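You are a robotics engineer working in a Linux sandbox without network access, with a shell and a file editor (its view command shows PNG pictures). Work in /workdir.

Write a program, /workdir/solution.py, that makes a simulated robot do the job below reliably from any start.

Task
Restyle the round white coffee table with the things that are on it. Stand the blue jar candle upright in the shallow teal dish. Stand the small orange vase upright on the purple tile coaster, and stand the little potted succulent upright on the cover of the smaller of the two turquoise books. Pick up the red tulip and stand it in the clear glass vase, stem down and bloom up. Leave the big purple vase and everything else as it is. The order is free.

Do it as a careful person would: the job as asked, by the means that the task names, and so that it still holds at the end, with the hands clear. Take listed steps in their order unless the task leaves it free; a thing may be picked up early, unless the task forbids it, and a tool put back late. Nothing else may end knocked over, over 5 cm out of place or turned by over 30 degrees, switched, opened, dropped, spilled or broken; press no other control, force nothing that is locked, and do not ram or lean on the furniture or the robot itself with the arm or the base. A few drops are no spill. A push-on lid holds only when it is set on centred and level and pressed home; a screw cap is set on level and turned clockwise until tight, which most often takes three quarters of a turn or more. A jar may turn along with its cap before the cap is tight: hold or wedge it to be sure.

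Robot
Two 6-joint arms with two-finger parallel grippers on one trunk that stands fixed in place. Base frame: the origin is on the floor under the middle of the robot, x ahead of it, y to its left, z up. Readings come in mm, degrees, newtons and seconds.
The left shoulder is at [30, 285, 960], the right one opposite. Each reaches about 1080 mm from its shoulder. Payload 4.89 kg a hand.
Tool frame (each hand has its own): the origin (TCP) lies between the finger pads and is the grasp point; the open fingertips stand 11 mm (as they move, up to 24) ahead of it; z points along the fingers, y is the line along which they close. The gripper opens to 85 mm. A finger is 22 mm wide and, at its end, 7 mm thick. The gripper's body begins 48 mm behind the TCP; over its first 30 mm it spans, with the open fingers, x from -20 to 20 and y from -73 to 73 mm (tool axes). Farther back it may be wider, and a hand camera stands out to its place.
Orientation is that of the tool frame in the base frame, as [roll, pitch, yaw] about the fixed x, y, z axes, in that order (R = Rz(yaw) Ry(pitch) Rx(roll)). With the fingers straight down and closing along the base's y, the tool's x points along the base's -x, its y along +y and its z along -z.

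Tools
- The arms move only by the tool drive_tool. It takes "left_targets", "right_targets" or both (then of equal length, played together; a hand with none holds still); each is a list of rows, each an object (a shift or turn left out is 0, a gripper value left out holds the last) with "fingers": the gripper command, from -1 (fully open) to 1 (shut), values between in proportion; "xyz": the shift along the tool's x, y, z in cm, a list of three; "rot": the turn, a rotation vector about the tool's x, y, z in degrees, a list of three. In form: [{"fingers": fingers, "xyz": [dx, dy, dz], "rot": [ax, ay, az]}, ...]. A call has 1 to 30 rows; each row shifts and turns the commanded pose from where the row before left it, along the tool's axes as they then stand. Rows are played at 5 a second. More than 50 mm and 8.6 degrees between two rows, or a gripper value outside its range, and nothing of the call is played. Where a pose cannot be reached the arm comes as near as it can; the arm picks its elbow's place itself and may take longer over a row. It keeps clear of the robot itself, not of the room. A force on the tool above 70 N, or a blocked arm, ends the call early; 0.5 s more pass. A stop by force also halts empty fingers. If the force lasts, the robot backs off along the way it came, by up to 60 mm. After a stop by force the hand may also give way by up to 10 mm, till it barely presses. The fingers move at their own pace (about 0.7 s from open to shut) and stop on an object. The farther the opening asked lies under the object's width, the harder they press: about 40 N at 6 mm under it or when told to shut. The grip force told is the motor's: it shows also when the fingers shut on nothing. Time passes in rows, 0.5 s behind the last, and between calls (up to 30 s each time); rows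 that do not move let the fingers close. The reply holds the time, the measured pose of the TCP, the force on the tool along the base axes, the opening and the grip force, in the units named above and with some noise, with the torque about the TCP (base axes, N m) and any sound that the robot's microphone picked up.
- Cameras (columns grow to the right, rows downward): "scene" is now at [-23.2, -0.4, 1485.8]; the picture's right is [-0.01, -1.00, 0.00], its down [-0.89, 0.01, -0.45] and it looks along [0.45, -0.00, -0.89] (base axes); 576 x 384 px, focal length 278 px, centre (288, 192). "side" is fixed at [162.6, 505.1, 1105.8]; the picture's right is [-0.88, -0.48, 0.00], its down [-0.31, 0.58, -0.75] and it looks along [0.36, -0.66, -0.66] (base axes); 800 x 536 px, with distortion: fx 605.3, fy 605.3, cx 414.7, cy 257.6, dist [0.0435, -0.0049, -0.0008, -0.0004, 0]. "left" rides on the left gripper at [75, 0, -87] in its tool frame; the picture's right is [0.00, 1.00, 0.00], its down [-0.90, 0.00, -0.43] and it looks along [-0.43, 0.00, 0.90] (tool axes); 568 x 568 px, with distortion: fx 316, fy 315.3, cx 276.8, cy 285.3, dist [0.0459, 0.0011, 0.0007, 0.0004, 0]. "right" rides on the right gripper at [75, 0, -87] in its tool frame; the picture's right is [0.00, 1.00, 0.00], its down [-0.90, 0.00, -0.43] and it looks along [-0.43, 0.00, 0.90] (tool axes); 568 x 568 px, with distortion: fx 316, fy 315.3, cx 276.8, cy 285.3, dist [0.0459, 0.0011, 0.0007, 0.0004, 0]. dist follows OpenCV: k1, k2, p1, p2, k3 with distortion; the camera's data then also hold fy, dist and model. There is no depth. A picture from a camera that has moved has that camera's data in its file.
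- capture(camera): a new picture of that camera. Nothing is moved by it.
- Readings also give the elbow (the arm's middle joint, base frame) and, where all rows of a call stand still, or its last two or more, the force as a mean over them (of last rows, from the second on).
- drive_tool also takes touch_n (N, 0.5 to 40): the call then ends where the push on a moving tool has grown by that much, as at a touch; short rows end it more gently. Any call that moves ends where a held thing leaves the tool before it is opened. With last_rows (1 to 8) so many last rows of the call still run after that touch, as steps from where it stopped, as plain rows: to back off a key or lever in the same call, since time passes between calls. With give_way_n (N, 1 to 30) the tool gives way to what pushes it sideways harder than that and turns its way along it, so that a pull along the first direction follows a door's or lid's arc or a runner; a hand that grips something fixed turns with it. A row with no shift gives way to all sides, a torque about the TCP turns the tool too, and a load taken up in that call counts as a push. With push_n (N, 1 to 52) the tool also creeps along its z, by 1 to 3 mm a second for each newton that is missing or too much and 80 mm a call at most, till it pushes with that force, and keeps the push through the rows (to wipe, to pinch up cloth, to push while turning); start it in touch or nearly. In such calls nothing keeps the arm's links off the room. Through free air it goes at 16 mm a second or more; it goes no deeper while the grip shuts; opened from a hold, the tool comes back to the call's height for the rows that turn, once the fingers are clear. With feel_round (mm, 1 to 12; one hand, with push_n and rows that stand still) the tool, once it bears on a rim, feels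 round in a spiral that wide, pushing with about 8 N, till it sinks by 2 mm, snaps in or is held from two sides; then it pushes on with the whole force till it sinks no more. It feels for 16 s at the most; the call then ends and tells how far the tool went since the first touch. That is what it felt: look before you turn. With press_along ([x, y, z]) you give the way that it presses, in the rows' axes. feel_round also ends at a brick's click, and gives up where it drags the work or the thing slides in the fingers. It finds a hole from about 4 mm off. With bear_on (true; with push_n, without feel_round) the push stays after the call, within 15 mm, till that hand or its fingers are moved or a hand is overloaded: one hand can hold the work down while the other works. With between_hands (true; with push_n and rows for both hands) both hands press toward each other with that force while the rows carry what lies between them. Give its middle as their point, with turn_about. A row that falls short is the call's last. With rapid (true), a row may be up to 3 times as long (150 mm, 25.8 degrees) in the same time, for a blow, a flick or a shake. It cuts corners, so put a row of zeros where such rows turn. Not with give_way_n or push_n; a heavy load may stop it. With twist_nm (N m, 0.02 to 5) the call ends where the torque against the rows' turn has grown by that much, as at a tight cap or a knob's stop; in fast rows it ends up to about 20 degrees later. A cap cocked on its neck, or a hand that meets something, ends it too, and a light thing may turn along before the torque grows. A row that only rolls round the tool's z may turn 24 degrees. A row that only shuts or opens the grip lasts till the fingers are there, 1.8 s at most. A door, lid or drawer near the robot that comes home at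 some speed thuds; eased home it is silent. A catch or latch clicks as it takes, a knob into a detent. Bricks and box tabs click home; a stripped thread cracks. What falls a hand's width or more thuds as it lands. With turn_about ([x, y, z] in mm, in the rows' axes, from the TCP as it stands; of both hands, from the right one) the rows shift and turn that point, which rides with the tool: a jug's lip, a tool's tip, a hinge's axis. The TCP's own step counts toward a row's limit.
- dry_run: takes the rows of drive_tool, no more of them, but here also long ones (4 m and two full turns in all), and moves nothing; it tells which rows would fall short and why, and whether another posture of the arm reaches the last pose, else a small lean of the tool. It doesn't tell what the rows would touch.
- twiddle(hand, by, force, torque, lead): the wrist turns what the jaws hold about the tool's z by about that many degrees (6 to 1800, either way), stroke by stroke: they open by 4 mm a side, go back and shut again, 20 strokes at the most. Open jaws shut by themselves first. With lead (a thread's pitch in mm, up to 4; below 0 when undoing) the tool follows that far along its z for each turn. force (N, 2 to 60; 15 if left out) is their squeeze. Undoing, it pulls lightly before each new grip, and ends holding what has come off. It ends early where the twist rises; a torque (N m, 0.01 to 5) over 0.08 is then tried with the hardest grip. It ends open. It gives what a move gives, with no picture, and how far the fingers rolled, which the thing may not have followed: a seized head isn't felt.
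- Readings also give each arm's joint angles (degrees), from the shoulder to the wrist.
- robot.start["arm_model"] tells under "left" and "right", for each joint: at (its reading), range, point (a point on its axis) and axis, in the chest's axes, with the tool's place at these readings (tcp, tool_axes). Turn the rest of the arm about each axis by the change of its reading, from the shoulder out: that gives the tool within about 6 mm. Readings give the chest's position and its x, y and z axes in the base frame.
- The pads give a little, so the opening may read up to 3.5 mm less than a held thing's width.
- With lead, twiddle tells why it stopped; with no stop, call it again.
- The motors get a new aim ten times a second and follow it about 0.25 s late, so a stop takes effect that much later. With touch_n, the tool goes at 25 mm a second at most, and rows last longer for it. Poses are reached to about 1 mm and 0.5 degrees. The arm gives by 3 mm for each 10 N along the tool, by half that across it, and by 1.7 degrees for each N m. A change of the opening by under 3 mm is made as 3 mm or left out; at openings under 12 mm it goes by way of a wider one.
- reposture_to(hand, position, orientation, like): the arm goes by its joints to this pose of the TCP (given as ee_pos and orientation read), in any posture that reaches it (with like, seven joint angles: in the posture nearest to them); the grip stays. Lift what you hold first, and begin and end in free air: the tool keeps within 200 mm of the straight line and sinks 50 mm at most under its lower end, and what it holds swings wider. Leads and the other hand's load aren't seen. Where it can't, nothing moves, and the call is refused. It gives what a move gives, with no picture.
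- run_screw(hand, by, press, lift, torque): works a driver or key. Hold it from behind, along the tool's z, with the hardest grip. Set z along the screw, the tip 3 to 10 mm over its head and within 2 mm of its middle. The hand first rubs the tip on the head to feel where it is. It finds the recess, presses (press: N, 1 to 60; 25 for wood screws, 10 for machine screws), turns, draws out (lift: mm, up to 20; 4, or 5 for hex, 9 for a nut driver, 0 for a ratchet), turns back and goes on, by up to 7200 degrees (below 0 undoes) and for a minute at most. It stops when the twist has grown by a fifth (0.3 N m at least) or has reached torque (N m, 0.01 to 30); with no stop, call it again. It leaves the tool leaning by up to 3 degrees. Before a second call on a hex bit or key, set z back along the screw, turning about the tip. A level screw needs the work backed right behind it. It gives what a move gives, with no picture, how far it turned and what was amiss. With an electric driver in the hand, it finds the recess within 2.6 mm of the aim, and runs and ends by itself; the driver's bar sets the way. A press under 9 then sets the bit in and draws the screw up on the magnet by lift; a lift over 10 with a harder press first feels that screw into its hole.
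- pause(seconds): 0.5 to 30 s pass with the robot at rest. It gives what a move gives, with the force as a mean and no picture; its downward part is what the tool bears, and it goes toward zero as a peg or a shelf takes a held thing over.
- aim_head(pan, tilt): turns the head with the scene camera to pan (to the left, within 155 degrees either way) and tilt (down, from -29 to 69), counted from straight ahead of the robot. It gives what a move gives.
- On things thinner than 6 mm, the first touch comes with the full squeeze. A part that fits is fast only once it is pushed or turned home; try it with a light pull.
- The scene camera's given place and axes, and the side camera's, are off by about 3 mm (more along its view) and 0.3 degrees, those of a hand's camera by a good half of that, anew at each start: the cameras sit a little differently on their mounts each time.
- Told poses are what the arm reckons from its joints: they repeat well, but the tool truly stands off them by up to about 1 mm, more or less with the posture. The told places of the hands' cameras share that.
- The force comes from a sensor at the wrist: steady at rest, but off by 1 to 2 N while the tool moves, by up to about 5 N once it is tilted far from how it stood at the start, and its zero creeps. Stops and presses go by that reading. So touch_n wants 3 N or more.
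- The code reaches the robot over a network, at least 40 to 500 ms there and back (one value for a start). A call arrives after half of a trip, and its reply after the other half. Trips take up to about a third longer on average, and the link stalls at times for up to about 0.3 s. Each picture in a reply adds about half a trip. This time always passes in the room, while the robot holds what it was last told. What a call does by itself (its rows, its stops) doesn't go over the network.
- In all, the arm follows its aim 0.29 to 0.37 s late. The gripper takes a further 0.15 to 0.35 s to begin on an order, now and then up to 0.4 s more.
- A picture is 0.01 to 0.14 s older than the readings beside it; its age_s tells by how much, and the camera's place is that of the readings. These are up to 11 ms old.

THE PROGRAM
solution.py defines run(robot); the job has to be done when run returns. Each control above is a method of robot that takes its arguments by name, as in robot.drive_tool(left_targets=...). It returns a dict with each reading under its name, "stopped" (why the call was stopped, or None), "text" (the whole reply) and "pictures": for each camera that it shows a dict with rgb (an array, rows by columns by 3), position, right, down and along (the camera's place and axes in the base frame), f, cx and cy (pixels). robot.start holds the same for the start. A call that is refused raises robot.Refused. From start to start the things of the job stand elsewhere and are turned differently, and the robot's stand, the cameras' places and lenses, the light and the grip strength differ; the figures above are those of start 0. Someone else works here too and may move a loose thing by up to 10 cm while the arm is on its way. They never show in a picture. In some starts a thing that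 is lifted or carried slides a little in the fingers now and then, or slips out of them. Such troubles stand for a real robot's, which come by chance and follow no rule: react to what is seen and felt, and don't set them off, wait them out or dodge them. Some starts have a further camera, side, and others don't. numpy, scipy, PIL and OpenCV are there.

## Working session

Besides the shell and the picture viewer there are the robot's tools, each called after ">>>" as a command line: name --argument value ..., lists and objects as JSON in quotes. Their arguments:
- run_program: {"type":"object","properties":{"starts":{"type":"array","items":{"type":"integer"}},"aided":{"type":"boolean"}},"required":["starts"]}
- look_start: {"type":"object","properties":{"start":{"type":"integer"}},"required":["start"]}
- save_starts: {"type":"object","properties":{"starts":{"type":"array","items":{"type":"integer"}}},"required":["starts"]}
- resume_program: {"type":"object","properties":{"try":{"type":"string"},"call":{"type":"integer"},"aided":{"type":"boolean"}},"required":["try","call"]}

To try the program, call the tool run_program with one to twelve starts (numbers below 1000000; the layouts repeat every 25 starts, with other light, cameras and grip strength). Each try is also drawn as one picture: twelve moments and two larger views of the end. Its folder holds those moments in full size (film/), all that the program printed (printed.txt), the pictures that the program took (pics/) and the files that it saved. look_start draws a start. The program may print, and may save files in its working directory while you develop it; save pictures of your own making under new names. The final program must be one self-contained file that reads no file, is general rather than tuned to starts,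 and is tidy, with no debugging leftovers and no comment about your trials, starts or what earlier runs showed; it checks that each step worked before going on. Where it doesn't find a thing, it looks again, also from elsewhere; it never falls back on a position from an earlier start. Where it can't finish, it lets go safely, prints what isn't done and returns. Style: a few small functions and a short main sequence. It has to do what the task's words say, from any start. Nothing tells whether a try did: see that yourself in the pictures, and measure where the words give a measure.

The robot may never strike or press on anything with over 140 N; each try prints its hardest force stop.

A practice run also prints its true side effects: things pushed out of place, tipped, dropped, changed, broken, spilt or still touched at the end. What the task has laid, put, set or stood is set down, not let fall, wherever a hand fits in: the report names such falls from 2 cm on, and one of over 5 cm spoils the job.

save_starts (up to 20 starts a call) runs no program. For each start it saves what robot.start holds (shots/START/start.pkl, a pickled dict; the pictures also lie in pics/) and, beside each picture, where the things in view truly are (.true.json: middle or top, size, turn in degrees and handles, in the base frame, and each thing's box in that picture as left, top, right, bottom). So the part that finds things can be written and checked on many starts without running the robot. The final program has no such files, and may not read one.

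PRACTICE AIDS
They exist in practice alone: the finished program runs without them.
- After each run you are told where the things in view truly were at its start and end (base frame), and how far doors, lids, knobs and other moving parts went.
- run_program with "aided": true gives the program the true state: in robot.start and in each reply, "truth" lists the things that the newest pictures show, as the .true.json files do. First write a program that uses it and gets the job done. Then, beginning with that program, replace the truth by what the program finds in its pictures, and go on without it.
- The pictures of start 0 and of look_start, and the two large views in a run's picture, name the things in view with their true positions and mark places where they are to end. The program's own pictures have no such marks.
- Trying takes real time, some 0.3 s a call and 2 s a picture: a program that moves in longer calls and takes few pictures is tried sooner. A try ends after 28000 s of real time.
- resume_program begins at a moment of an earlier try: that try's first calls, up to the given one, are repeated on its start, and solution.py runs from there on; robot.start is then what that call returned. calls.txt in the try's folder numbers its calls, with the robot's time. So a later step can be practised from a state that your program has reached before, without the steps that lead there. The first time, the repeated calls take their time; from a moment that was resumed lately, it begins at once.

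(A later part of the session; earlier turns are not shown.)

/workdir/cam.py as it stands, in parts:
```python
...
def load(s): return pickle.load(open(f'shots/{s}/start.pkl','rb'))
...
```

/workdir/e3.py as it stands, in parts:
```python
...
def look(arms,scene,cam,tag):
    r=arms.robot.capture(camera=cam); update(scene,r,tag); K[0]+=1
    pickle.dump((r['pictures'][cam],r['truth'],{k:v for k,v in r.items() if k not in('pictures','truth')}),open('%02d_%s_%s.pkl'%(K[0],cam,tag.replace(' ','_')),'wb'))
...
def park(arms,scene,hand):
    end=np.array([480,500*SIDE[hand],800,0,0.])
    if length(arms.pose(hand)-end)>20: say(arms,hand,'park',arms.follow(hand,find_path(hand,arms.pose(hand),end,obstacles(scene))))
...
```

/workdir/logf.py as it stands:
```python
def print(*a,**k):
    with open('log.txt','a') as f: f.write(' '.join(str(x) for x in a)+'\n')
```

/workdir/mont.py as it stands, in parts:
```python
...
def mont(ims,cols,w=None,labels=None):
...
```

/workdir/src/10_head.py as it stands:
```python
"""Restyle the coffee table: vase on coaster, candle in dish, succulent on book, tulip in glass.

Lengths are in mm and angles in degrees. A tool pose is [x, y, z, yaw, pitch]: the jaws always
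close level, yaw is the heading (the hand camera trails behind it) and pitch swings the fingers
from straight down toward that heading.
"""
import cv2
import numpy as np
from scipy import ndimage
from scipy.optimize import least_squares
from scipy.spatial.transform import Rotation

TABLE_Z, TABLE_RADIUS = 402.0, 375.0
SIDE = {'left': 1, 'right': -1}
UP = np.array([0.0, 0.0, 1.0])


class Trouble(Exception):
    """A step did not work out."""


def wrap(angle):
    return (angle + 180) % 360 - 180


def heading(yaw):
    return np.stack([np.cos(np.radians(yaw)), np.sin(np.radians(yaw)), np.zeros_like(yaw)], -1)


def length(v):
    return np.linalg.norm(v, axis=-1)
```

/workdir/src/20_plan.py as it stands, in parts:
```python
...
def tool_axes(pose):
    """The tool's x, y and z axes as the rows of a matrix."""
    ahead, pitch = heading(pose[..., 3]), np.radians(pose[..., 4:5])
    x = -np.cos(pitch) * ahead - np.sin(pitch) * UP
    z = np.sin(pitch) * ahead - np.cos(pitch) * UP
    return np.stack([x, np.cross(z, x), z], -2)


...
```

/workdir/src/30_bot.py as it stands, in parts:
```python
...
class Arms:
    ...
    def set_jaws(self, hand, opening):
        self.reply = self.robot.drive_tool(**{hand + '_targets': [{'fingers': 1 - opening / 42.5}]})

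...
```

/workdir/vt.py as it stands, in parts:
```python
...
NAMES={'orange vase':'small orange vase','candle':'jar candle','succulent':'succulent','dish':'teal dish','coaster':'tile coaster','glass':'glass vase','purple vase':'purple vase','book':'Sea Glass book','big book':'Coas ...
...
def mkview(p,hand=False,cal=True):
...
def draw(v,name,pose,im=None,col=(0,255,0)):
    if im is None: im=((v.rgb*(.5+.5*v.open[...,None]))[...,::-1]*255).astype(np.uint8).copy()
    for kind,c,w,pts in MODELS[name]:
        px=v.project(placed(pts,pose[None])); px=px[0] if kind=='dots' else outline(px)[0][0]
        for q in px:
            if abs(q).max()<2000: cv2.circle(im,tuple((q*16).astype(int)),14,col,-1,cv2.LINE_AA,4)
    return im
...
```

```bash
cd /workdir && cat src/30_bot.py src/40_vision.py
```

```text
# ---------------------------------------------------------------- driving the arms

class Arms:
    """The robot, its last reply, and the pose that each hand was last told to take."""

    def __init__(self, robot):
        self.robot, self.reply, self.aim = robot, robot.start, {}
        for hand in SIDE:
            self.aim[hand] = self.measured(hand)

    def measured(self, hand):
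        turn = Rotation.from_euler('xyz', self.reply[hand + '_orientation'], degrees=True)
        return np.array(self.reply[hand + '_ee_pos'], float), turn

    def pose(self, hand):
        position, turn = self.measured(hand)
        x, y, z = turn.as_matrix().T
        yaw, pitch = np.degrees([np.arctan2(-y[0], y[1]), np.arctan2(-x[2], -z[2])])
        return unwound(hand, [*position, yaw, pitch])

    def width(self, hand):
        return self.reply[hand + '_gripper_width']

    def follow(self, hand, path, step=40.0, **options):
        """Drive along the poses in rows of about `step` mm; tells why it stopped, if it did."""
        path = np.vstack([self.pose(hand), path])
        path[:, 3] = np.unwrap(path[:, 3], period=360)
        moves = np.diff(path, axis=0)
        effort = np.maximum(length(moves[:, :3]) / step, length(moves[:, 3:]) / min(7, step / 4))
        marks = np.concatenate([[0], np.cumsum(effort + 1e-6)])
        stops = np.linspace(0, marks[-1], int(marks[-1]) + 2)[1:]
        poses = np.stack([np.interp(stops, marks, column) for column in path.T], -1)
        for first in range(0, len(poses), 30):
            rows = [self.row(hand, pose) for pose in poses[first:first + 30]]
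            self.reply = self.robot.drive_tool(**{hand + '_targets': rows}, **options)
            if self.reply['stopped']:
                self.aim[hand] = self.measured(hand)
                return self.reply['stopped']
        return None

    def row(self, hand, pose):
        position, turn = self.aim[hand]
        new_turn = Rotation.from_matrix(tool_axes(pose).T)
        self.aim[hand] = pose[:3], new_turn
        return {'xyz': (turn.inv().apply(pose[:3] - position) / 10).tolist(),
                'rot': (turn.inv() * new_turn).as_rotvec(degrees=True).tolist()}

    def set_jaws(self, hand, opening):
        self.reply = self.robot.drive_tool(**{hand + '_targets': [{'fingers': 1 - opening / 42.5}]})

    def picture(self, camera):
        return self.robot.capture(camera=camera)['pictures'][camera]


# ---------------------------------------------------------------- seeing

def lathe(profile, middle):
    """Points on a turned shape, from (height, radius) pairs."""
    around = heading(np.arange(0, 360, 12.0))
    return np.vstack([radius * around + (height - middle) * UP for height, radius in profile])


def cuboid(x, y, z):
    return np.array(np.meshgrid(x, y, z), float).reshape(3, -1).T


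def strand(corners, count):
    """Points along a line through (x, z) corners."""
    x, z = np.array(corners, float).T
    along = np.linspace(z[0], z[-1], count)
    return np.stack([np.interp(along, z, x), np.zeros(count), along], -1)


# Colours as ranges of hue, saturation and value.
COLOURS = {
    'orange': ((12, 33), (0.42, 2), (0.25, 2)), 'red': ((-14, 13), (0.38, 2), (0.2, 2)),
    'violet': ((222, 268), (0.13, 2), (0.1, 2)), 'purple': ((268, 312), (0.3, 2), (0.1, 2)),
    'teal': ((174, 192), (0.33, 2), (0.25, 2)), 'cover': ((190, 208), (0.42, 2), (0.25, 2)),
    'blue': ((186, 214), (0.14, 0.56), (0.3, 2)), 'green': ((68, 118), (0.27, 2), (0.15, 2)),
    'sage': ((112, 182), (0.1, 0.6), (-1, 0.62)), 'white': ((-200, 200), (-1, 0.19), (0.36, 2)),
    'dark': ((-200, 200), (-1, 2), (-1, 0.36)),
}
EGG = [(0, 22), (8, 30.5), (18, 37), (30, 41.3), (40, 42.5), (52, 41.3), (64, 38), (76, 32.5),
       (86, 25), (96, 15)]
STEM = [(2, -180), (-6, -130), (-11, -80), (-13, -30), (-12, 20), (-6, 70), (1, 120)]
# Each thing is a list of parts around its middle: (kind, colour, weight, points). An 'area' is a
# convex patch of that colour, an 'edge' only has to stand out, and 'dots' lie on the colour.
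MODELS = {
    'table': [('area', 'white', 1, lathe([(0, TABLE_RADIUS)], 0))],
    'purple vase': [('area', 'purple', 1, lathe([(0, 41), (150, 79), (185, 85), (212, 76),
                                                 (238, 35)], 138))],
    'big book': [('area', 'cover', 1, cuboid([-147.5, 147.5], [-112.5, 112.5], [17]))],
    'book': [('area', 'cover', 1, cuboid([-125, 125], [-90, 90], [9])),
             ('edge', None, 1, cuboid([-125, 125], [-90, 90], [9]))],
    'dish': [('area', 'teal', 1, lathe([(18, 68), (30, 71)], 15.5))],
    'coaster': [('area', 'violet', 2, lathe([(0, 53.5), (12, 53.5)], 6)),
                ('area', 'red', 1, lathe([(12, 16)], 6))],
    'glass': [('dots', 'wire', 1, lathe([(219, 53.5)], 110))],
    'orange vase': [('area', 'orange', 1, lathe(EGG, 48))],
    'candle': [('area', 'blue', 2, lathe([(0, 36), (4, 38), (85, 38)], 42.5)),
               ('edge', None, 1, lathe([(85, 34)], 42.5))],
    'succulent': [('area', 'sage', 1, lathe([(66, 30), (71, 38), (92, 23), (104, 8)], 52.5)),
                  ('edge', None, 1, lathe([(0, 32), (12, 37), (38, 42), (62, 41.5)], 52.5)),
                  ('area', 'dark', 1, lathe([(62, 38), (70, 38), (92, 23), (104, 8)], 52.5))],
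    'tulip': [('area', 'red', 1, lathe([(120, 4), (128, 14), (146, 19.5), (162, 18), (178, 10)], 0)),
              ('dots', 'green', 2, strand(STEM, 40)),
              ('dots', 'green', 0.4, np.vstack([strand([(-20, 0), (-27, 50), (-28, 100)], 8),
                                                strand([(0, 25), (16, 50), (28, 75)], 8)]))],
    'pads': [('edge', None, 1, cuboid([-11, 11], [s * 42.7, s * 50.2], [-26.5, 11])) for s in (-1, 1)],
}


def band(values, low, high, soft):
    return np.clip(np.minimum(values - low, high - values) / soft + 0.5, 0, 1)


class View:
    """One picture, freed of distortion, with the camera's place and what the robot hides."""

    def __init__(self, picture, eye, axes):
        self.eye, self.axes, self.layers = eye, axes, {}
        self.focal = np.array([picture['f'], picture.get('fy', picture['f'])])
        self.centre = np.array([picture['cx'], picture['cy']]) - 0.5
        matrix = np.vstack([np.column_stack([np.diag(self.focal), self.centre]), UP])
        lens = np.array(picture.get('dist', np.zeros(5)), float)
        self.rgb = cv2.undistort(picture['rgb'], matrix, lens).astype(np.float32) / 255
        self.open = np.pad(np.ones(np.array(self.rgb.shape[:2]) - 8, np.float32), 4)

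    def project(self, points):
        local = (points - self.eye) @ self.axes.T
        return local[..., :2] / np.maximum(local[..., 2:], 5) * self.focal + self.centre

    def hide(self, points):
        """Leave the convex shape with these corners out of account."""
        points = points[(points - self.eye) @ self.axes[2] > 10]
        if len(points):
            cv2.fillConvexPoly(self.open, cv2.convexHull(self.project(points).astype(np.int32)), 0)

    def layer(self, colour, blur):
        """How much each pixel is of that colour (the picture itself for None), blurred."""
        if (colour, blur) not in self.layers:
            if blur:
                image = cv2.GaussianBlur(self.layer(colour, 0), (0, 0), blur)
            elif colour is None:
                image = self.rgb
            elif colour == 'wire':
                grey = cv2.GaussianBlur(self.rgb.max(-1), (0, 0), 0.6)
                filled = cv2.morphologyEx(grey, cv2.MORPH_CLOSE, np.ones((9, 9)))
                image = np.clip(2.5 * (filled - grey) / (filled + 0.15), 0, 1)
            else:
                hsv = cv2.cvtColor(cv2.GaussianBlur(self.rgb, (0, 0), 0.6), cv2.COLOR_RGB2HSV)
                (low, high), saturation, value = COLOURS[colour]
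                image = (band(abs(wrap(hsv[..., 0] - (low + high) / 2)), -9, (high - low) / 2, 4)
                         * band(hsv[..., 1], *saturation, 0.1) * band(hsv[..., 2], *value, 0.12))
            self.layers[colour, blur] = image
        return self.layers[colour, blur]


def sample(image, pixels):
    return cv2.remap(image, pixels.astype(np.float32), None, cv2.INTER_LINEAR)


def outline(pixels, count=48):
    """Evenly spaced points, with outward normals, on the convex hull of each set of pixels."""
    ways = heading(np.arange(0, 360, 7.5))[:, :2].astype(np.float32)
    rows = np.arange(len(pixels))[:, None]
    corners = pixels[rows, (ways @ pixels.astype(np.float32).transpose(0, 2, 1)).argmax(-1)]
    sides = np.roll(corners, -1, 1) - corners
    sizes = length(sides) + 1e-6
    ends = np.cumsum(sizes, 1)
    marks = ends[:, -1:] * (np.arange(count) + 0.5) / count
    k = (ends[:, None, :] < marks[:, :, None]).sum(-1)
    along = sides[rows, k] / sizes[rows, k, None]
    points = corners[rows, k] + along * (marks - ends[rows, k] + sizes[rows, k])[..., None]
    return points, along[..., ::-1] * [1, -1]


def part_evidence(view, kind, colour, pixels, blur):
    """How well the picture bears out a part at each of its test points, and those points."""
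    if kind == 'dots':
        return sample(view.layer(colour, blur), pixels) * max(1, blur / 2), pixels
    points, normals = outline(pixels)
    inner, outer = points - 1.2 * blur * normals, points + 1.2 * blur * normals
    step = length(sample(view.layer(None, blur), inner) - sample(view.layer(None, blur), outer))
    edge = step / (step + 0.1)
    if kind == 'edge':
        return edge, points
    layer, core = view.layer(colour, blur), 0.65 * points + 0.35 * points.mean(1, keepdims=True)
    inside = sample(layer, inner)
    return 0.6 * (inside - sample(layer, outer)) + 0.25 * sample(layer, core) + 0.4 * edge * inside, points


def turn_of(pose):
    return Rotation.from_euler('xyz', pose[..., 3:], degrees=True).as_matrix()


def placed(points, pose):
    """A thing's own points in the base frame; its pose is [x, y, z, roll, pitch, yaw]."""
    return pose[..., None, :3] + points @ np.swapaxes(turn_of(pose), -1, -2)


def match(views, name, poses, grain):
    """How well the thing fits the pictures at each pose, from 0 to about 1; near views count most."""
    total, seen, most = 0, 0, 0
    for view in views:
        scale = view.focal[0] / length(poses[:, :3].mean(0) - view.eye)
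        blur = float(0.8 * 2 ** np.round(np.log2(max(grain * scale / 0.8, 1))))
        most = max(most, scale * sum(part[2] for part in MODELS[name]))
        for kind, colour, weight, points in MODELS[name]:
            evidence, at = part_evidence(view, kind, colour, view.project(placed(points, poses)), blur)
            visible = sample(view.open, at)
            total = total + scale * weight * (evidence * visible).mean(1)
            seen = seen + scale * weight * visible.mean(1)
    return total / (seen + 0.1 * most)


def refine(views, name, pose, spread, grains=(6, 6, 3, 3, 3, 1.5, 1.5, 0.7, 0.7, 0.7)):
    """The best pose near this one, by the cross-entropy method, and how well it fits."""
    rng, spread = np.random.default_rng(0), np.array(spread, float)
    count = 30 * np.count_nonzero(spread)
    best, covariance = np.array(pose, float), np.diag(spread ** 2)
    for grain in grains:
        poses = rng.multivariate_normal(best, covariance, count)
        poses[:, spread == 0], poses[0] = best[spread == 0], best
        scores = match(views, name, poses, grain)
        elite = poses[np.argsort(-scores)[:count // 7]]
        best = (elite[0] + elite.mean(0)) / 2
        covariance = 0.35 * covariance + 0.9 * np.cov(elite.T)
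    return best, match(views, name, best[None], grains[-1])[0]


def search(views, name, guesses, spread, peaks=3):
    """Refine the few best of many guessed poses."""
    scores = np.concatenate([match(views, name, part, 6)
                             for part in np.array_split(guesses, len(guesses) // 1500 + 1)])
    results = []
    for _ in range(peaks):
        top = guesses[scores.argmax()]
        results.append(refine(views, name, top, spread))
        scores[length(guesses[:, :3] - top[:3]) + length(wrap(guesses[:, 3:] - top[3:])) < 25] = -1
    return max(results, key=lambda result: result[1])


def grid(centre, radius, step, z, turns=((0, 0, 0),)):
    """Poses on a level disc, with each of the given turns."""
    steps = np.arange(-(radius // step), radius // step + 1) * step
    spots = cuboid(steps, steps, [0])
    spots = spots[length(spots) <= radius] + [centre[0], centre[1], z]
    return np.vstack([np.hstack([spots, np.tile(turn, (len(spots), 1))]) for turn in turns])
```

```bash
cd /workdir && cat e3.py vt.py logf.py tab.py cam.py mont.py
```

```text
import pickle
NAMES={'orange vase':'small orange vase','candle':'jar candle','succulent':'succulent','dish':'teal dish','coaster':'tile coaster','glass':'glass vase','purple vase':'purple vase','book':'Sea Glass book','big book':'Coastal Houses book','tulip':'red tulip'}
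def update(scene,r,tag=''):
    for n,tn in NAMES.items():
        t=next((x for x in r['truth'] if x['name']==tn and 'centre' in x),None)
        if t:
            new=np.array([*t['centre'][:2],t['foot_top_z'][0],t['yaw'],t['tilt']])
            if n in scene and (length(new[:3]-scene[n][:3])>1.5 or abs(new[4]-scene[n][4])>1): print('   MOVED',tag,n,scene[n],'->',new)
            scene[n]=new
K=[0]
def look(arms,scene,cam,tag):
    r=arms.robot.capture(camera=cam); update(scene,r,tag); K[0]+=1
    pickle.dump((r['pictures'][cam],r['truth'],{k:v for k,v in r.items() if k not in('pictures','truth')}),open('%02d_%s_%s.pkl'%(K[0],cam,tag.replace(' ','_')),'wb'))
def obstacles(scene,without=()):
    P=scene['purple vase']; T=P[:2]+[-120,140]
    blocks=[block(T,0,TABLE_Z,TABLE_RADIUS),block((40,0),760,800,half=(125,600)),block((0,0),0,800,100),
            block(P[:2]+[3,22],700,950,40,(40,140)),block(scene['book'],TABLE_Z,454,half=(125,90),yaw=scene['book'][3]),
            block(scene['big book'],TABLE_Z,436,half=(148,113),yaw=scene['big book'][3]),block(scene['tulip'],TABLE_Z,442,30,(150,0),scene['tulip'][3])]
    for n,st in STACKS.items():
        if n not in without: blocks+=[block(scene[n],scene[n][2]+a,scene[n][2]+b,r) for a,b,r in st]
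    return blocks
GRIPS={'orange vase':{0:(0,51),20:(0,50),35:(3,47),-20:(0,50),-35:(-3,47)},'candle':{0:(0,50),15:(0,55),30:(0,55),-15:(0,55),-30:(0,55)},
       'succulent':{0:(0,60),20:(0,60),35:(0,57),45:(0,52),-20:(0,60),-35:(0,57),-45:(0,52)}}
def grip_pose(foot,yaw,pitch,name):
    back,h=GRIPS[name][pitch]; yaw=np.asarray(yaw,float)
    return np.concatenate([foot[:3]+h*UP-back*heading(yaw),yaw[...,None],np.full(yaw.shape+(1,),pitch)],-1)
def choose(scene,name,goal):
    blocks=obstacles(scene,[name]); yaws=np.arange(-180,180,10.); best=None
    for hand in SIDE:
        for pitch in GRIPS[name]:
            ends=[unwound(hand,grip_pose(f,yaws,pitch,name)) for f in (scene[name],goal)]
            gap=[np.min([clearance(hand,shifted(e,b,u),blocks) for b,u in ((0,0),(40,0),(90,0),(0,40))],0) for e in ends]
            sc=np.minimum(gap[0],30)[:,None]+np.minimum(gap[1],30)[None]+np.minimum(np.minimum(gap[0][:,None],gap[1][None]),15)*2-0.03*abs(ends[0][:,None,3]-ends[1][None,:,3])
            sc=sc+{'candle':-.05*abs(pitch),'orange vase':.15*abs(pitch),'succulent':.15*abs(pitch)}[name]+SIDE[hand]*(scene[name][1]+goal[1])*.01
            i,j=np.unravel_index(sc.argmax(),sc.shape)
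            if best is None or sc[i,j]>best[0]: best=(sc[i,j],hand,ends[0][i],ends[1][j],gap[0][i],gap[1][j])
    print(name,'choice',*[np.round(x,1) if not isinstance(x,str) else x for x in best]); return best[1:4]
def park(arms,scene,hand):
    end=np.array([480,500*SIDE[hand],800,0,0.])
    if length(arms.pose(hand)-end)>20: say(arms,hand,'park',arms.follow(hand,find_path(hand,arms.pose(hand),end,obstacles(scene))))
def say(arms,h,tag,stop=None):
    r=arms.reply; print(r['time'],h,tag,arms.pose(h).round(1),'F',r[h+'_wrist_force'],'w',r[h+'_gripper_width'],r[h+'_grasp_force'],stop or '', [l for l in r['text'].split('\n') if 'sound' in l or 'hear' in l] or '')
def transfer(arms,scene,name,base,dz):
    goal=scene[base][:3]+dz*UP
    hand,a,b=choose(scene,name,goal)
    park(arms,scene,'left' if hand=='right' else 'right')
    say(arms,hand,'pre',arms.follow(hand,find_path(hand,arms.pose(hand),shifted(a,90),obstacles(scene))))
    for back in (90,45):
        was=scene[name].copy(); look(arms,scene,hand,f'{name} {back}')
        if length(was[:2]-scene[name][:2])>10:
            arms.follow(hand,[shifted(a,120)]); look(arms,scene,'scene',name+' moved'); return False
        a[:2]+=scene[name][:2]-was[:2]
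        say(arms,hand,'in',arms.follow(hand,[shifted(a,back-45)],step=10 if back==90 else 4,touch_n=6))
    arms.set_jaws(hand,0); say(arms,hand,'shut'); look(arms,scene,hand,name+' shut')
    say(arms,hand,'lift',s:=arms.follow(hand,[shifted(a,0,30)],step=10)); look(arms,scene,hand,name+' lift')
    rel=lambda: print('   rel',name,(scene[name][:3]-arms.pose(hand)[:3]).round(1),scene[name][3:])
    rel()
    if not s:
        ax=tool_axes(a); h=GRIPS[name][a[4]][1]
        load=[(*(ax@((z-h)*UP)),r) for z,r in ((25,42),(60,42))]
        path=find_path(hand,arms.pose(hand),shifted(b,0,50),obstacles(scene,[name]),FINGER_BALLS+load,True)
        print('   path',path[::5].round().tolist())
        for part in (path[:14],path[14:28],path[28:]):
            say(arms,hand,'carry',s:=arms.follow(hand,part,step=25)); look(arms,scene,hand,name+' carry'); rel()
            if s: break
    if s or arms.width(hand)<40:
        print(arms.reply['text'][:300]); arms.reply=arms.robot.pause(seconds=2); look(arms,scene,'scene',name+' lost'); look(arms,scene,hand,name+' lost'); arms.set_jaws(hand,85); arms.follow(hand,[shifted(arms.pose(hand),90)]); return False
    look(arms,scene,'scene',name+' over')
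    b[:2]+=scene[base][:2]-goal[:2]
    arms.follow(hand,[shifted(b,0,50),shifted(b,0,20)],step=15)
    say(arms,hand,'down',arms.follow(hand,[shifted(b,0,-8)],step=1.5,touch_n=4)); look(arms,scene,hand,name+' down'); rel()
    arms.set_jaws(hand,85); here=arms.pose(hand)
    say(arms,hand,'out',arms.follow(hand,[shifted(here,40)],step=6)); arms.follow(hand,[shifted(here,90)],step=20); look(arms,scene,hand,name+' placed')
    return True
def run(robot):
    np.set_printoptions(suppress=True)
    arms=Arms(robot); scene={}; update(scene,robot.start)
    for h in SIDE: park(arms,scene,h)
    look(arms,scene,'scene','start')
    for h in SIDE: look(arms,scene,h,'start')
    for name,base,dz in (('orange vase','coaster',12),('candle','dish',6),('succulent','book',18)):
        for k in range(3):
            if scene[name][4]>20: print('TIPPED',name); break
            try:
                if transfer(arms,scene,name,base,dz): break
            except Trouble as e: print('TROUBLE',e); return
    for h in SIDE: park(arms,scene,h)
    look(arms,scene,'scene','end')
exec(''.join(open(f'src/{n}.py').read() for n in ('10_head','20_plan','40_vision')))
import pickle,glob,time,sys
from cam import load,truth
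from mont import mont
np.set_printoptions(suppress=True,precision=1,linewidth=200)
NAMES={'orange vase':'small orange vase','candle':'jar candle','succulent':'succulent','dish':'teal dish','coaster':'tile coaster','glass':'glass vase','purple vase':'purple vase','book':'Sea Glass book','big book':'Coastal Houses book','tulip':'red tulip'}
MOUNT=np.array([[0,1,0],[-.9028,0,-.43],[-.43,0,.9028]])
def mkview(p,hand=False,cal=True):
    axes=np.array([p['right'],p['down'],p['along']]); v=View(p,p['position'].copy(),axes)
    if hand:
        R=axes.T@MOUNT; tcp=p['position']-R@[75,0,-87]
        if cal:
            pose=np.r_[tcp,Rotation.from_matrix(R).as_euler('xyz',degrees=True)]
            b,sc=refine([v],'pads',pose,[2,2,2,0,0,0],(2,2,2,1,1,1,.4,.4,.4,.4)); v.cal=(R.T@(b[:3]-tcp),sc); v.eye=v.eye-(b[:3]-tcp)
        for s in (-1,1):
            v.hide(tcp+cuboid([-13,13],[s*41,s*57],[-30,13])@R.T); v.hide(tcp+cuboid([-20,22],[s*36,s*78],[-75,-22])@R.T)
        v.hide(tcp+cuboid([-30,22],[-45,45],[-75,-48])@R.T)
    return v
def draw(v,name,pose,im=None,col=(0,255,0)):
    if im is None: im=((v.rgb*(.5+.5*v.open[...,None]))[...,::-1]*255).astype(np.uint8).copy()
    for kind,c,w,pts in MODELS[name]:
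        px=v.project(placed(pts,pose[None])); px=px[0] if kind=='dots' else outline(px)[0][0]
        for q in px:
            if abs(q).max()<2000: cv2.circle(im,tuple((q*16).astype(int)),14,col,-1,cv2.LINE_AA,4)
    return im
if __name__=='__main__':
    O=[];L=[]
    for d in sorted(glob.glob('runs/00[56]_start*')):
        cal={}
        for f in sorted(glob.glob(d+'/*_[94][05].pkl')):
            p,T,r=pickle.load(open(f,'rb')); b=f.split('/')[-1][3:-4].split('_'); name=' '.join(b[1:-1])
            t=next(x for x in T if x['name']==NAMES[name] and 'centre' in x); c=np.array(t['centre']); c[2]=np.mean(t['foot_top_z'])
            t0=time.time(); v=mkview(p,True)
            best,sc=search([v],name,grid(c+[13,-21,0],120,10,c[2]),[5,5,0,0,0,0]); e=best[:3]-c
            ahead=np.cross(p['right'],UP)
            print(d[-2:],b[0][0],name[:6],b[-1],'cal',v.cal[0],round(v.cal[1],2),'lat %.1f dep %.1f sc %.2f  %.1fs'%(e@p['right'],e@ahead,sc,time.time()-t0))
            if abs(e).max()>2.5: O.append(draw(v,name,best));L.append(d[-2:]+name)
    if O: cv2.imwrite('v/a.png',mont(O[:8],4,480,L))
def print(*a,**k):
    with open('log.txt','a') as f: f.write(' '.join(str(x) for x in a)+'\n')
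import json,glob,pickle,numpy as np
def truth(s):
    T={}
    for f in sorted(glob.glob(f'shots/{s}/pics/*.true.json')):
        for t in json.load(open(f))['things']:
            k=t['name']+('_top' if 'top' in t else '')
            T[k]=t
    return T
if __name__=='__main__':
    names=set()
    for s in range(40): names|=set(truth(s))
    for n in sorted(names):
        print(n)
        for s in list(range(27)):
            t=truth(s).get(n)
            if t: print('  ',s,t.get('centre',t.get('top')),t['size'],t['yaw'],t.get('tilt'),t.get('foot_top_z'))
            else: print('  ',s,None)
    for s in range(40):
        st=pickle.load(open(f'shots/{s}/start.pkl','rb'))
        print(s,st['left_ee_pos'],st['right_ee_pos'],st['chest position'],st['head pan, tilt'],[(c,p['rgb'].shape[:2],p['f']) for c,p in st['pictures'].items()], st['pictures']['side']['position'] if 'side' in st['pictures'] else None)
import numpy as np,cv2,pickle
from tab import truth
def load(s): return pickle.load(open(f'shots/{s}/start.pkl','rb'))
def proj(p,X):
    X=np.asarray(X,float); d=X-p['position']
    z=d@p['along']; x=d@p['right']/z; y=d@p['down']/z
    if 'dist' in p and p['dist'] is not None:
        k1,k2,p1,p2,k3=p['dist']; r2=x*x+y*y; k=1+k1*r2+k2*r2*r2+k3*r2**3
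        x,y=x*k+2*p1*x*y+p2*(r2+2*x*x),y*k+p1*(r2+2*y*y)+2*p2*x*y
    return np.stack([p['f']*x+p['cx'],p.get('fy',p['f'])*y+p['cy']],-1)
import cv2,numpy as np,sys
def mont(ims,cols,w=None,labels=None):
    out=[]
    for i,im in enumerate(ims):
        if isinstance(im,str): im=cv2.imread(im)
        if w: im=cv2.resize(im,(w,int(im.shape[0]*w/im.shape[1])),interpolation=cv2.INTER_AREA if w<im.shape[1] else cv2.INTER_CUBIC)
        im=im.copy()
        if labels: cv2.putText(im,str(labels[i]),(5,18),0,0.6,(0,0,0),3);cv2.putText(im,str(labels[i]),(5,18),0,0.6,(0,255,255),1)
        out.append(im)
    H=max(o.shape[0] for o in out);W=max(o.shape[1] for o in out)
    rows=(len(out)+cols-1)//cols
    M=np.zeros((rows*H,cols*W,3),np.uint8)
    for i,o in enumerate(out): M[i//cols*H:i//cols*H+o.shape[0],i%cols*W:i%cols*W+o.shape[1]]=o
    return M
```

View /workdir/v/a.png

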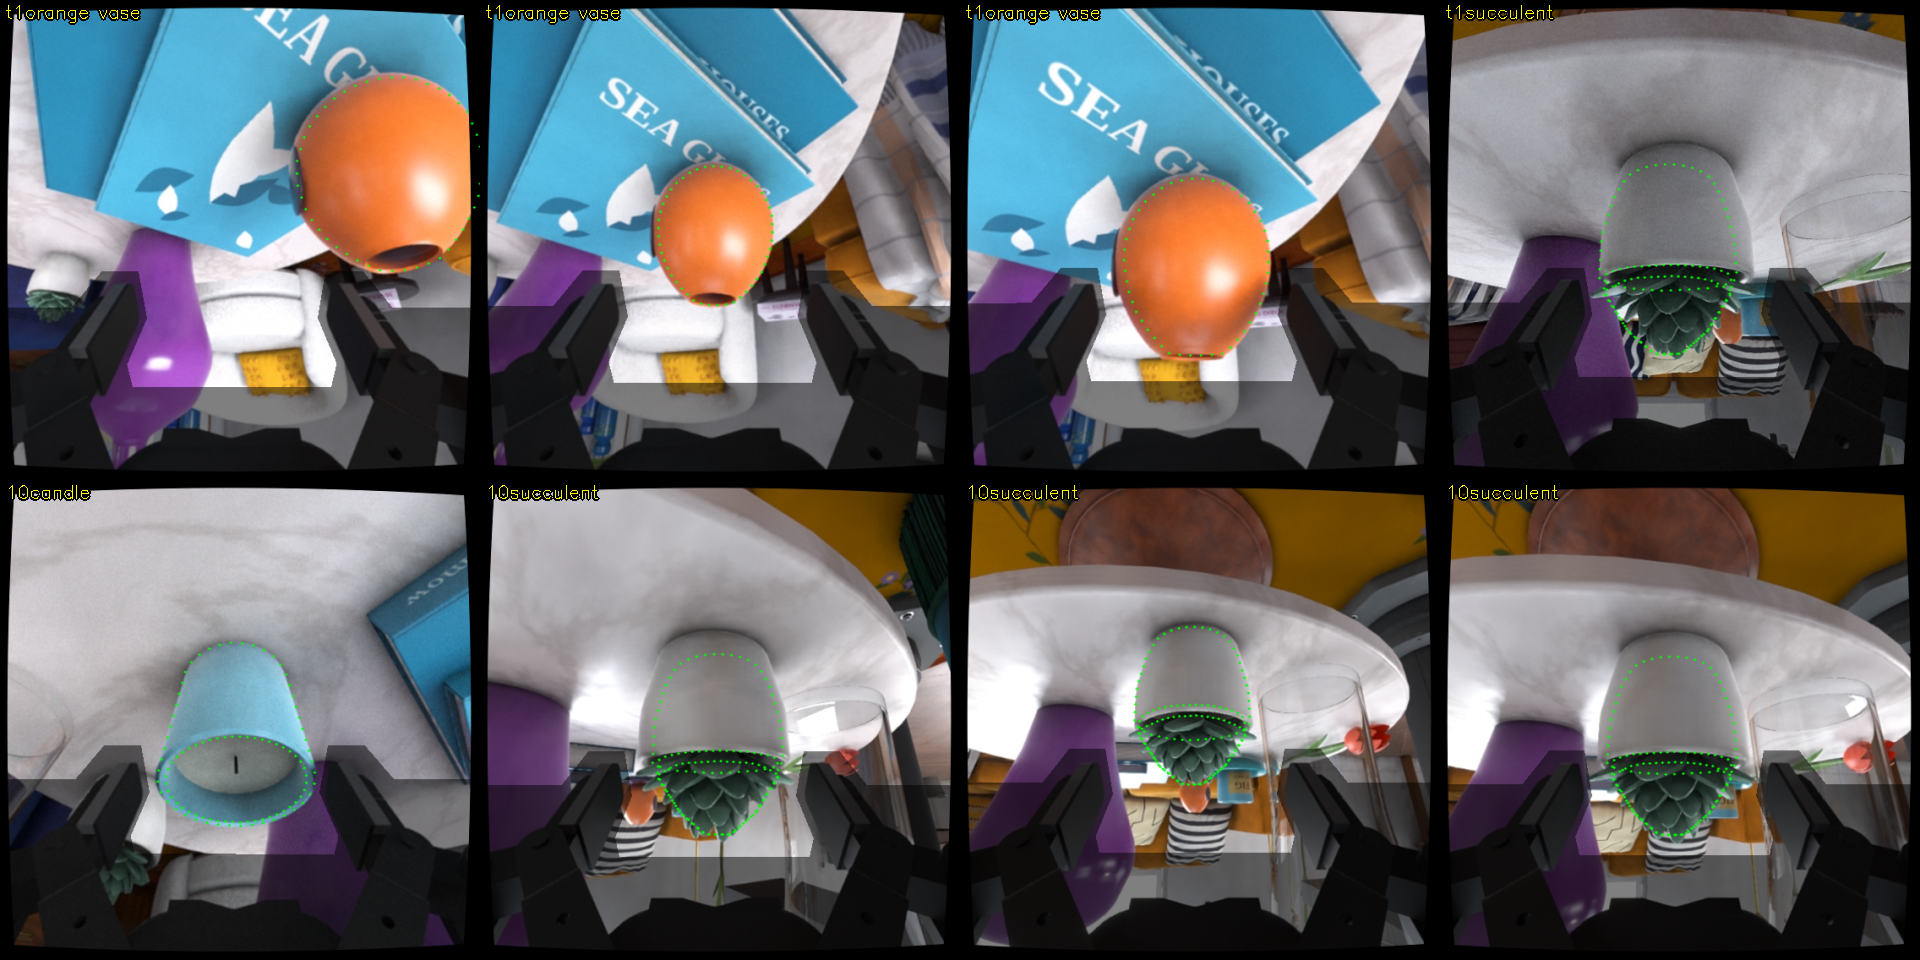

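View /workdir/start0/pics/000_scene.png

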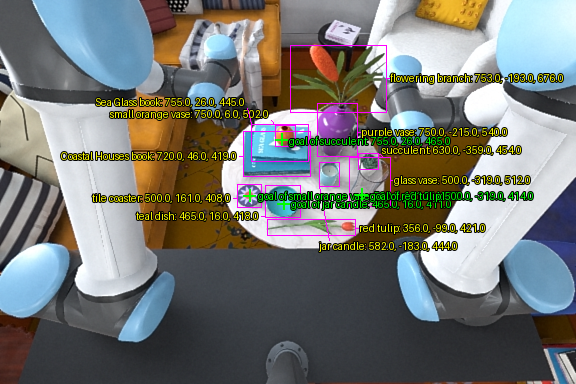

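```bash
cd /workdir && cat > vt2.py <<'E'
from vt import *
O=[];L=[]
for d in sorted(glob.glob('runs/00[56]_start*')):
    for f in sorted(glob.glob(d+'/*succulent_[94][05].pkl'))[-2:]:
        p,T,r=pickle.load(open(f,'rb')); name='succulent'
        t=next(x for x in T if x['name']==NAMES[name] and 'centre' in x); c=np.array(t['centre']); c[2]=np.mean(t['foot_top_z'])
        v=mkview(p,True,False); im=draw(v,name,np.r_[c,0,0,0]); O.append(im[100:460,110:460]);L.append(d[-2:]+f[-6:-4]+' %.0f'%t['yaw'])
cv2.imwrite('v/a.png',mont(O[:12],4,490,L[:12]))
E
python3 vt2.py
```

```text
(no output)
```

View /workdir/v/a.png

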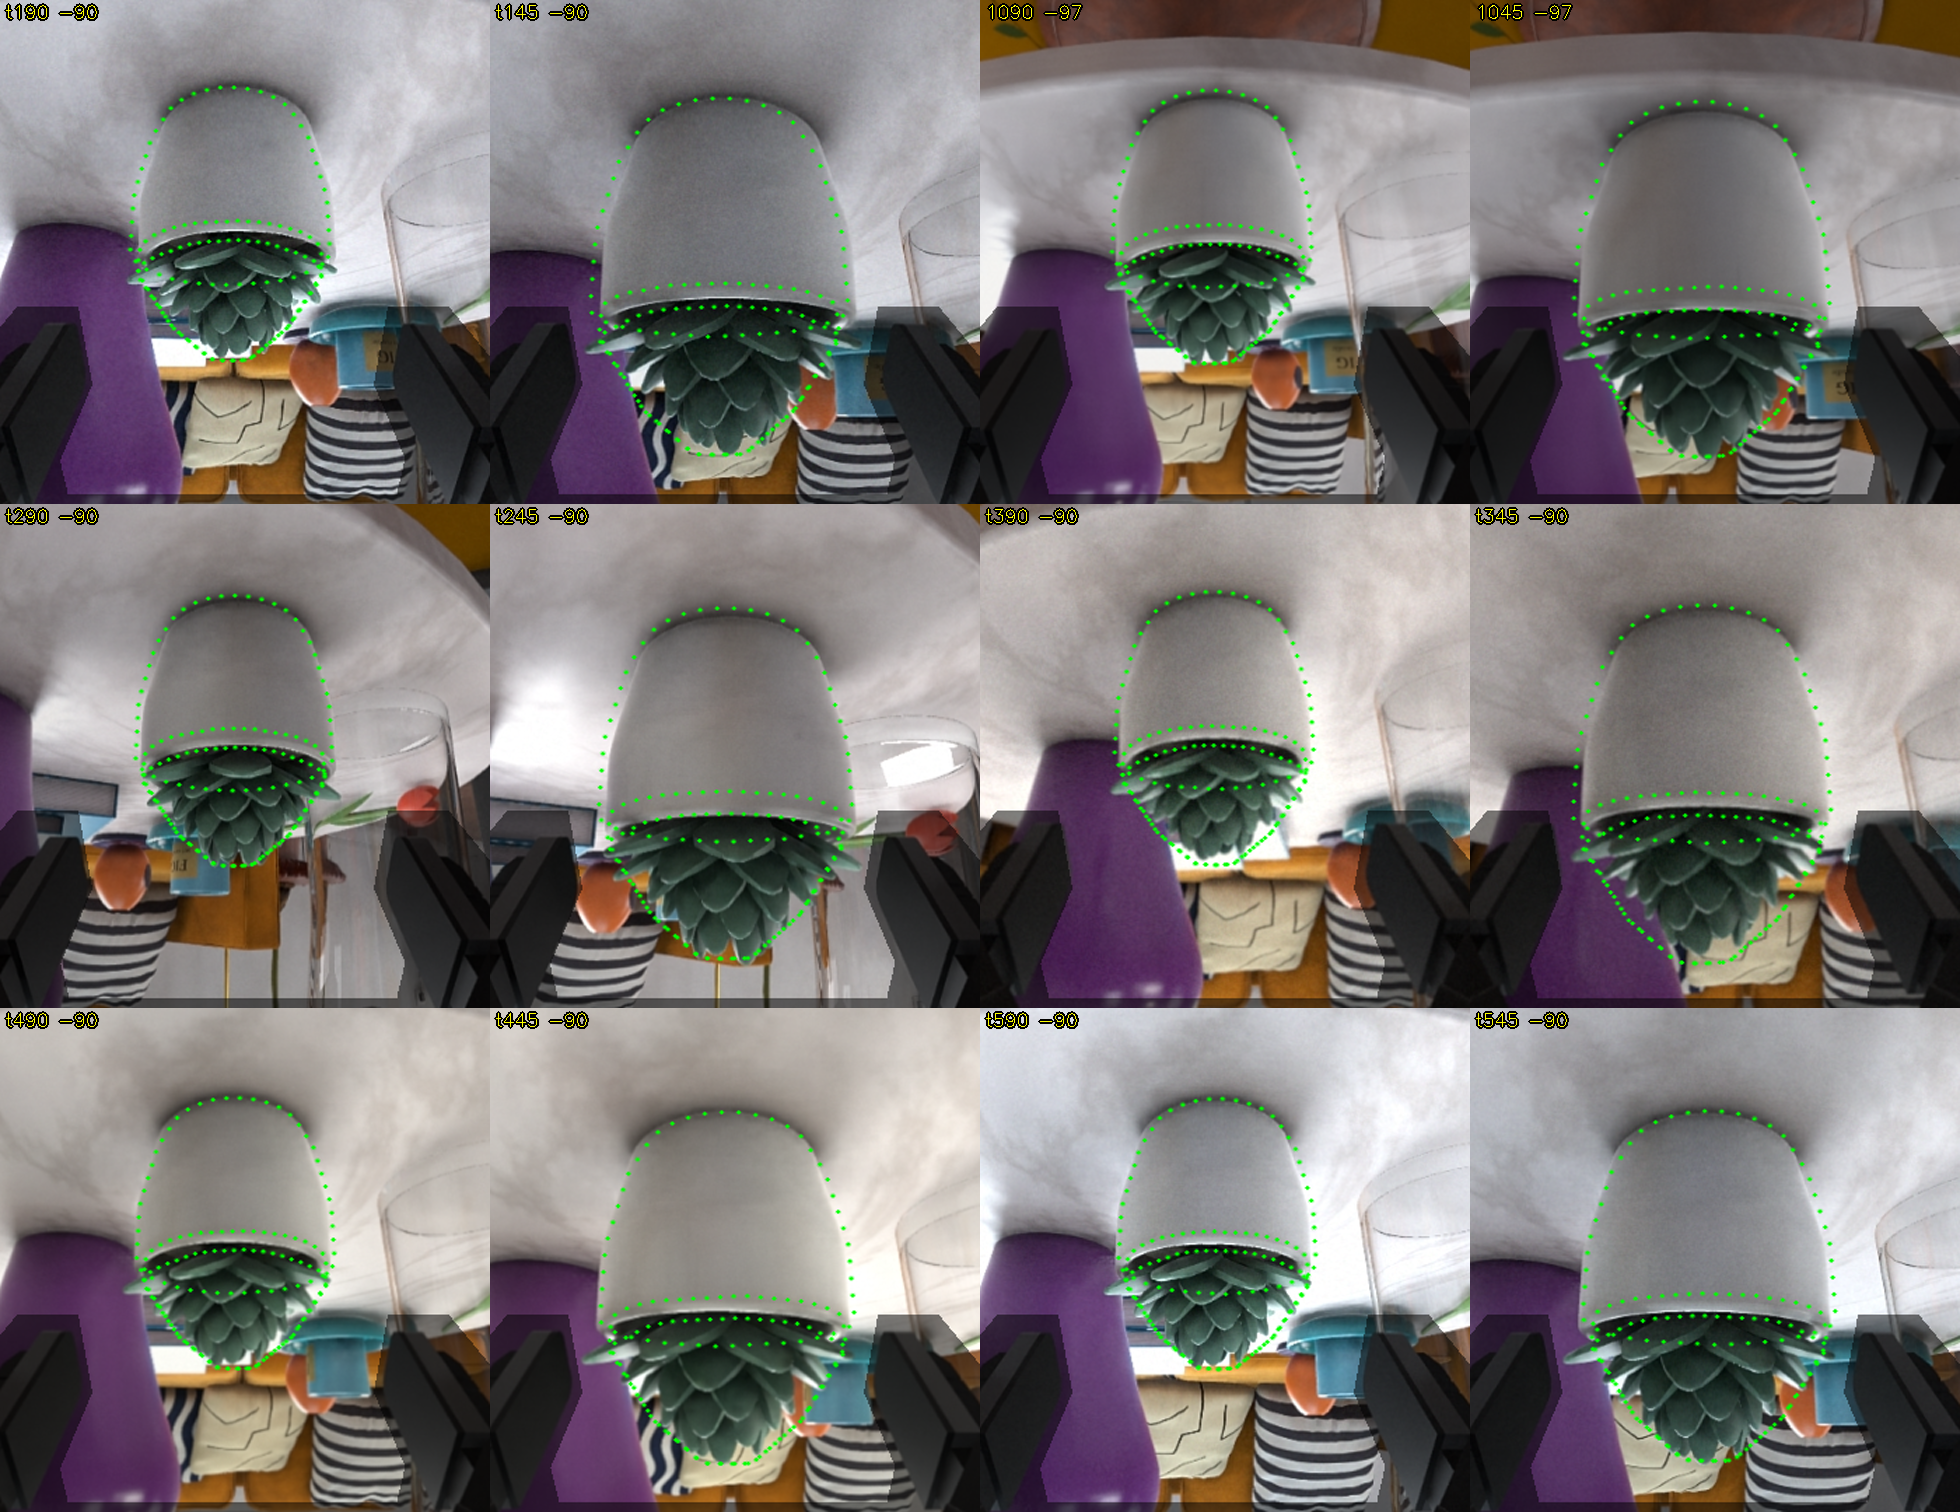

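```bash
cd /workdir && python3 - <<'E'
s=open('e3.py').read()
s=s.replace("    park(arms,scene,'left' if hand=='right' else 'right')\n","    park(arms,scene,'left' if hand=='right' else 'right')\n    err=[3,-4,5][int(abs(arms.robot.start['left_ee_pos'][0])*10)%3]; print('ERR',err); a[:3]+=err*tool_axes(a)[1]\n")
s=s.replace("    arms.set_jaws(hand,0); say","    look(arms,scene,hand,name+' in'); arms.set_jaws(hand,0); say")
open('e4.py','w').write(s)
E
cat src/10_head.py src/20_plan.py src/30_bot.py logf.py e4.py > solution.py; python3 -c "
from cam import load
for s in range(12): print(s,[3,-4,5][int(abs(load(s)['left_ee_pos'][0])*10)%3])"
```

```text
0 5
1 3
2 -4
3 5
4 -4
5 3
6 -4
7 3
8 -4
9 -4
10 5
11 -4
```

>>> run_program --starts '[0,2,3,6]' --aided true

```text
start 0: the program ran to its end; ended at 106 s after 80 calls; force stops 0; side effects: none; picture: runs/007_start0/film.png
truly, at the start (base frame, mm): jar candle middle [582.0, -183.0, 444.0], turned 110.0 degrees; teal dish middle [465.0, 16.0, 418.0], turned -90.0 degrees; small orange vase middle [750.0, 6.0, 502.0], turned -90.0 degrees; tile coaster middle [500.0, 161.0, 408.0], turned -90.0 degrees; succulent middle [630.0, -359.0, 454.0], turned -90.0 degrees; Sea Glass book middle [755.0, 26.0, 445.0], turned -94.0 degrees; red tulip middle [356.0, -99.0, 421.0], turned -90.0 degrees; glass vase top [500.0, -319.0, 414.0], turned -90.0 degrees; flowering branch middle [753.0, -193.0, 676.0], turned -90.0 degrees; glass vase middle [500.0, -319.0, 512.0], turned -90.0 degrees; purple vase middle [750.0, -215.0, 540.0], turned -90.0 degrees; Coastal Houses book middle [720.0, 46.0, 419.0], turned -88.0 degrees
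truly, at the end (base frame, mm): jar candle middle [464.0, 14.0, 450.0], turned 110.0 degrees; teal dish middle [465.0, 16.0, 418.0], turned -90.0 degrees; small orange vase middle [499.0, 159.0, 462.0], turned -87.0 degrees; tile coaster middle [500.0, 161.0, 408.0], turned -90.0 degrees; succulent middle [815.0, 28.0, 506.0], turned -178.0 degrees; Sea Glass book middle [755.0, 26.0, 445.0], turned -94.0 degrees; red tulip middle [356.0, -99.0, 421.0], turned -90.0 degrees; glass vase top [500.0, -319.0, 414.0], turned -90.0 degrees; glass vase middle [500.0, -319.0, 512.0], turned -90.0 degrees; flowering branch middle [753.0, -193.0, 676.0], turned -90.0 degrees

start 2: the program ran to its end; ended at 101 s after 73 calls; force stops 0; side effects: succulent tipped; succulent was dropped, not set down; succulent was let fall 14 cm into its place; picture: runs/007_start2/film.png
truly, at the start (base frame, mm): jar candle middle [571.0, 4.0, 444.0], turned 56.0 degrees; teal dish middle [565.0, 141.0, 418.0], turned -90.0 degrees; small orange vase middle [850.0, 131.0, 502.0], turned -90.0 degrees; tile coaster middle [616.0, 315.0, 408.0], turned -106.0 degrees; succulent middle [730.0, -234.0, 454.0], turned -90.0 degrees; Sea Glass book middle [855.0, 151.0, 445.0], turned -94.0 degrees; red tulip middle [456.0, 26.0, 421.0], turned -90.0 degrees; glass vase middle [612.0, -204.0, 512.0], turned -2.0 degrees; purple vase middle [850.0, -90.0, 540.0], turned -90.0 degrees; flowering branch middle [853.0, -68.0, 676.0], turned -90.0 degrees; Coastal Houses book middle [820.0, 171.0, 419.0], turned -88.0 degrees
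truly, at the end (base frame, mm): jar candle middle [564.0, 141.0, 450.0], turned 57.0 degrees; teal dish middle [565.0, 141.0, 418.0], turned -90.0 degrees; small orange vase middle [616.0, 314.0, 462.0], turned -92.0 degrees; tile coaster middle [616.0, 315.0, 408.0], turned -106.0 degrees; succulent middle [800.0, -228.0, 446.0], turned -42.0 degrees; Sea Glass book middle [855.0, 151.0, 445.0], turned -94.0 degrees; red tulip middle [456.0, 26.0, 421.0], turned -90.0 degrees; glass vase top [612.0, -204.0, 414.0], turned -2.0 degrees

start 3: the program ran to its end; ended at 104 s after 73 calls; force stops 0; side effects: vase orange tipped; picture: runs/007_start3/film.png
truly, at the start (base frame, mm): jar candle middle [522.0, 1.0, 444.0], turned -114.0 degrees; teal dish middle [515.0, 146.0, 418.0], turned -90.0 degrees; small orange vase middle [800.0, 136.0, 502.0], turned -90.0 degrees; tile coaster middle [556.0, 309.0, 408.0], turned -15.0 degrees; succulent middle [680.0, -229.0, 454.0], turned -90.0 degrees; Sea Glass book middle [805.0, 156.0, 445.0], turned -94.0 degrees; red tulip middle [406.0, 31.0, 421.0], turned -90.0 degrees; flowering branch middle [803.0, -63.0, 676.0], turned -90.0 degrees; glass vase middle [549.0, -168.0, 512.0], turned 89.0 degrees; Coastal Houses book middle [770.0, 176.0, 419.0], turned -88.0 degrees; purple vase middle [800.0, -85.0, 540.0], turned -90.0 degrees
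truly, at the end (base frame, mm): jar candle middle [513.0, 147.0, 450.0], turned -112.0 degrees; teal dish middle [514.0, 146.0, 418.0], turned -90.0 degrees; small orange vase middle [608.0, 77.0, 444.0], turned -33.0 degrees; tile coaster middle [556.0, 309.0, 408.0], turned -15.0 degrees; succulent middle [814.0, 158.0, 506.0], turned -156.0 degrees; Sea Glass book middle [805.0, 156.0, 445.0], turned -94.0 degrees; red tulip middle [406.0, 31.0, 421.0], turned -90.0 degrees; glass vase top [549.0, -168.0, 414.0], turned 89.0 degrees

start 6: the program ran to its end; ended at 103 s after 80 calls; force stops 0; side effects: none; picture: runs/007_start6/film.png
truly, at the start (base frame, mm): jar candle middle [445.0, -90.0, 444.0], turned -89.0 degrees; teal dish middle [465.0, 106.0, 418.0], turned -90.0 degrees; small orange vase middle [750.0, 96.0, 502.0], turned -90.0 degrees; tile coaster middle [524.0, 254.0, 408.0], turned -78.0 degrees; succulent middle [630.0, -269.0, 454.0], turned -90.0 degrees; Sea Glass book middle [755.0, 116.0, 445.0], turned -94.0 degrees; red tulip middle [356.0, -9.0, 421.0], turned -90.0 degrees; glass vase top [500.0, -229.0, 414.0], turned -90.0 degrees; glass vase middle [500.0, -229.0, 512.0], turned -90.0 degrees; flowering branch middle [753.0, -103.0, 676.0], turned -90.0 degrees; purple vase middle [750.0, -125.0, 540.0], turned -90.0 degrees; Coastal Houses book middle [720.0, 136.0, 419.0], turned -88.0 degrees
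truly, at the end (base frame, mm): jar candle middle [465.0, 106.0, 450.0], turned -92.0 degrees; teal dish middle [465.0, 106.0, 418.0], turned -90.0 degrees; small orange vase middle [517.0, 248.0, 462.0], turned -92.0 degrees; tile coaster middle [524.0, 254.0, 408.0], turned -78.0 degrees; succulent middle [779.0, 114.0, 506.0], turned 174.0 degrees; Sea Glass book middle [755.0, 116.0, 445.0], turned -94.0 degrees; red tulip middle [356.0, -9.0, 421.0], turned -90.0 degrees; glass vase middle [500.0, -229.0, 512.0], turned -90.0 degrees
```

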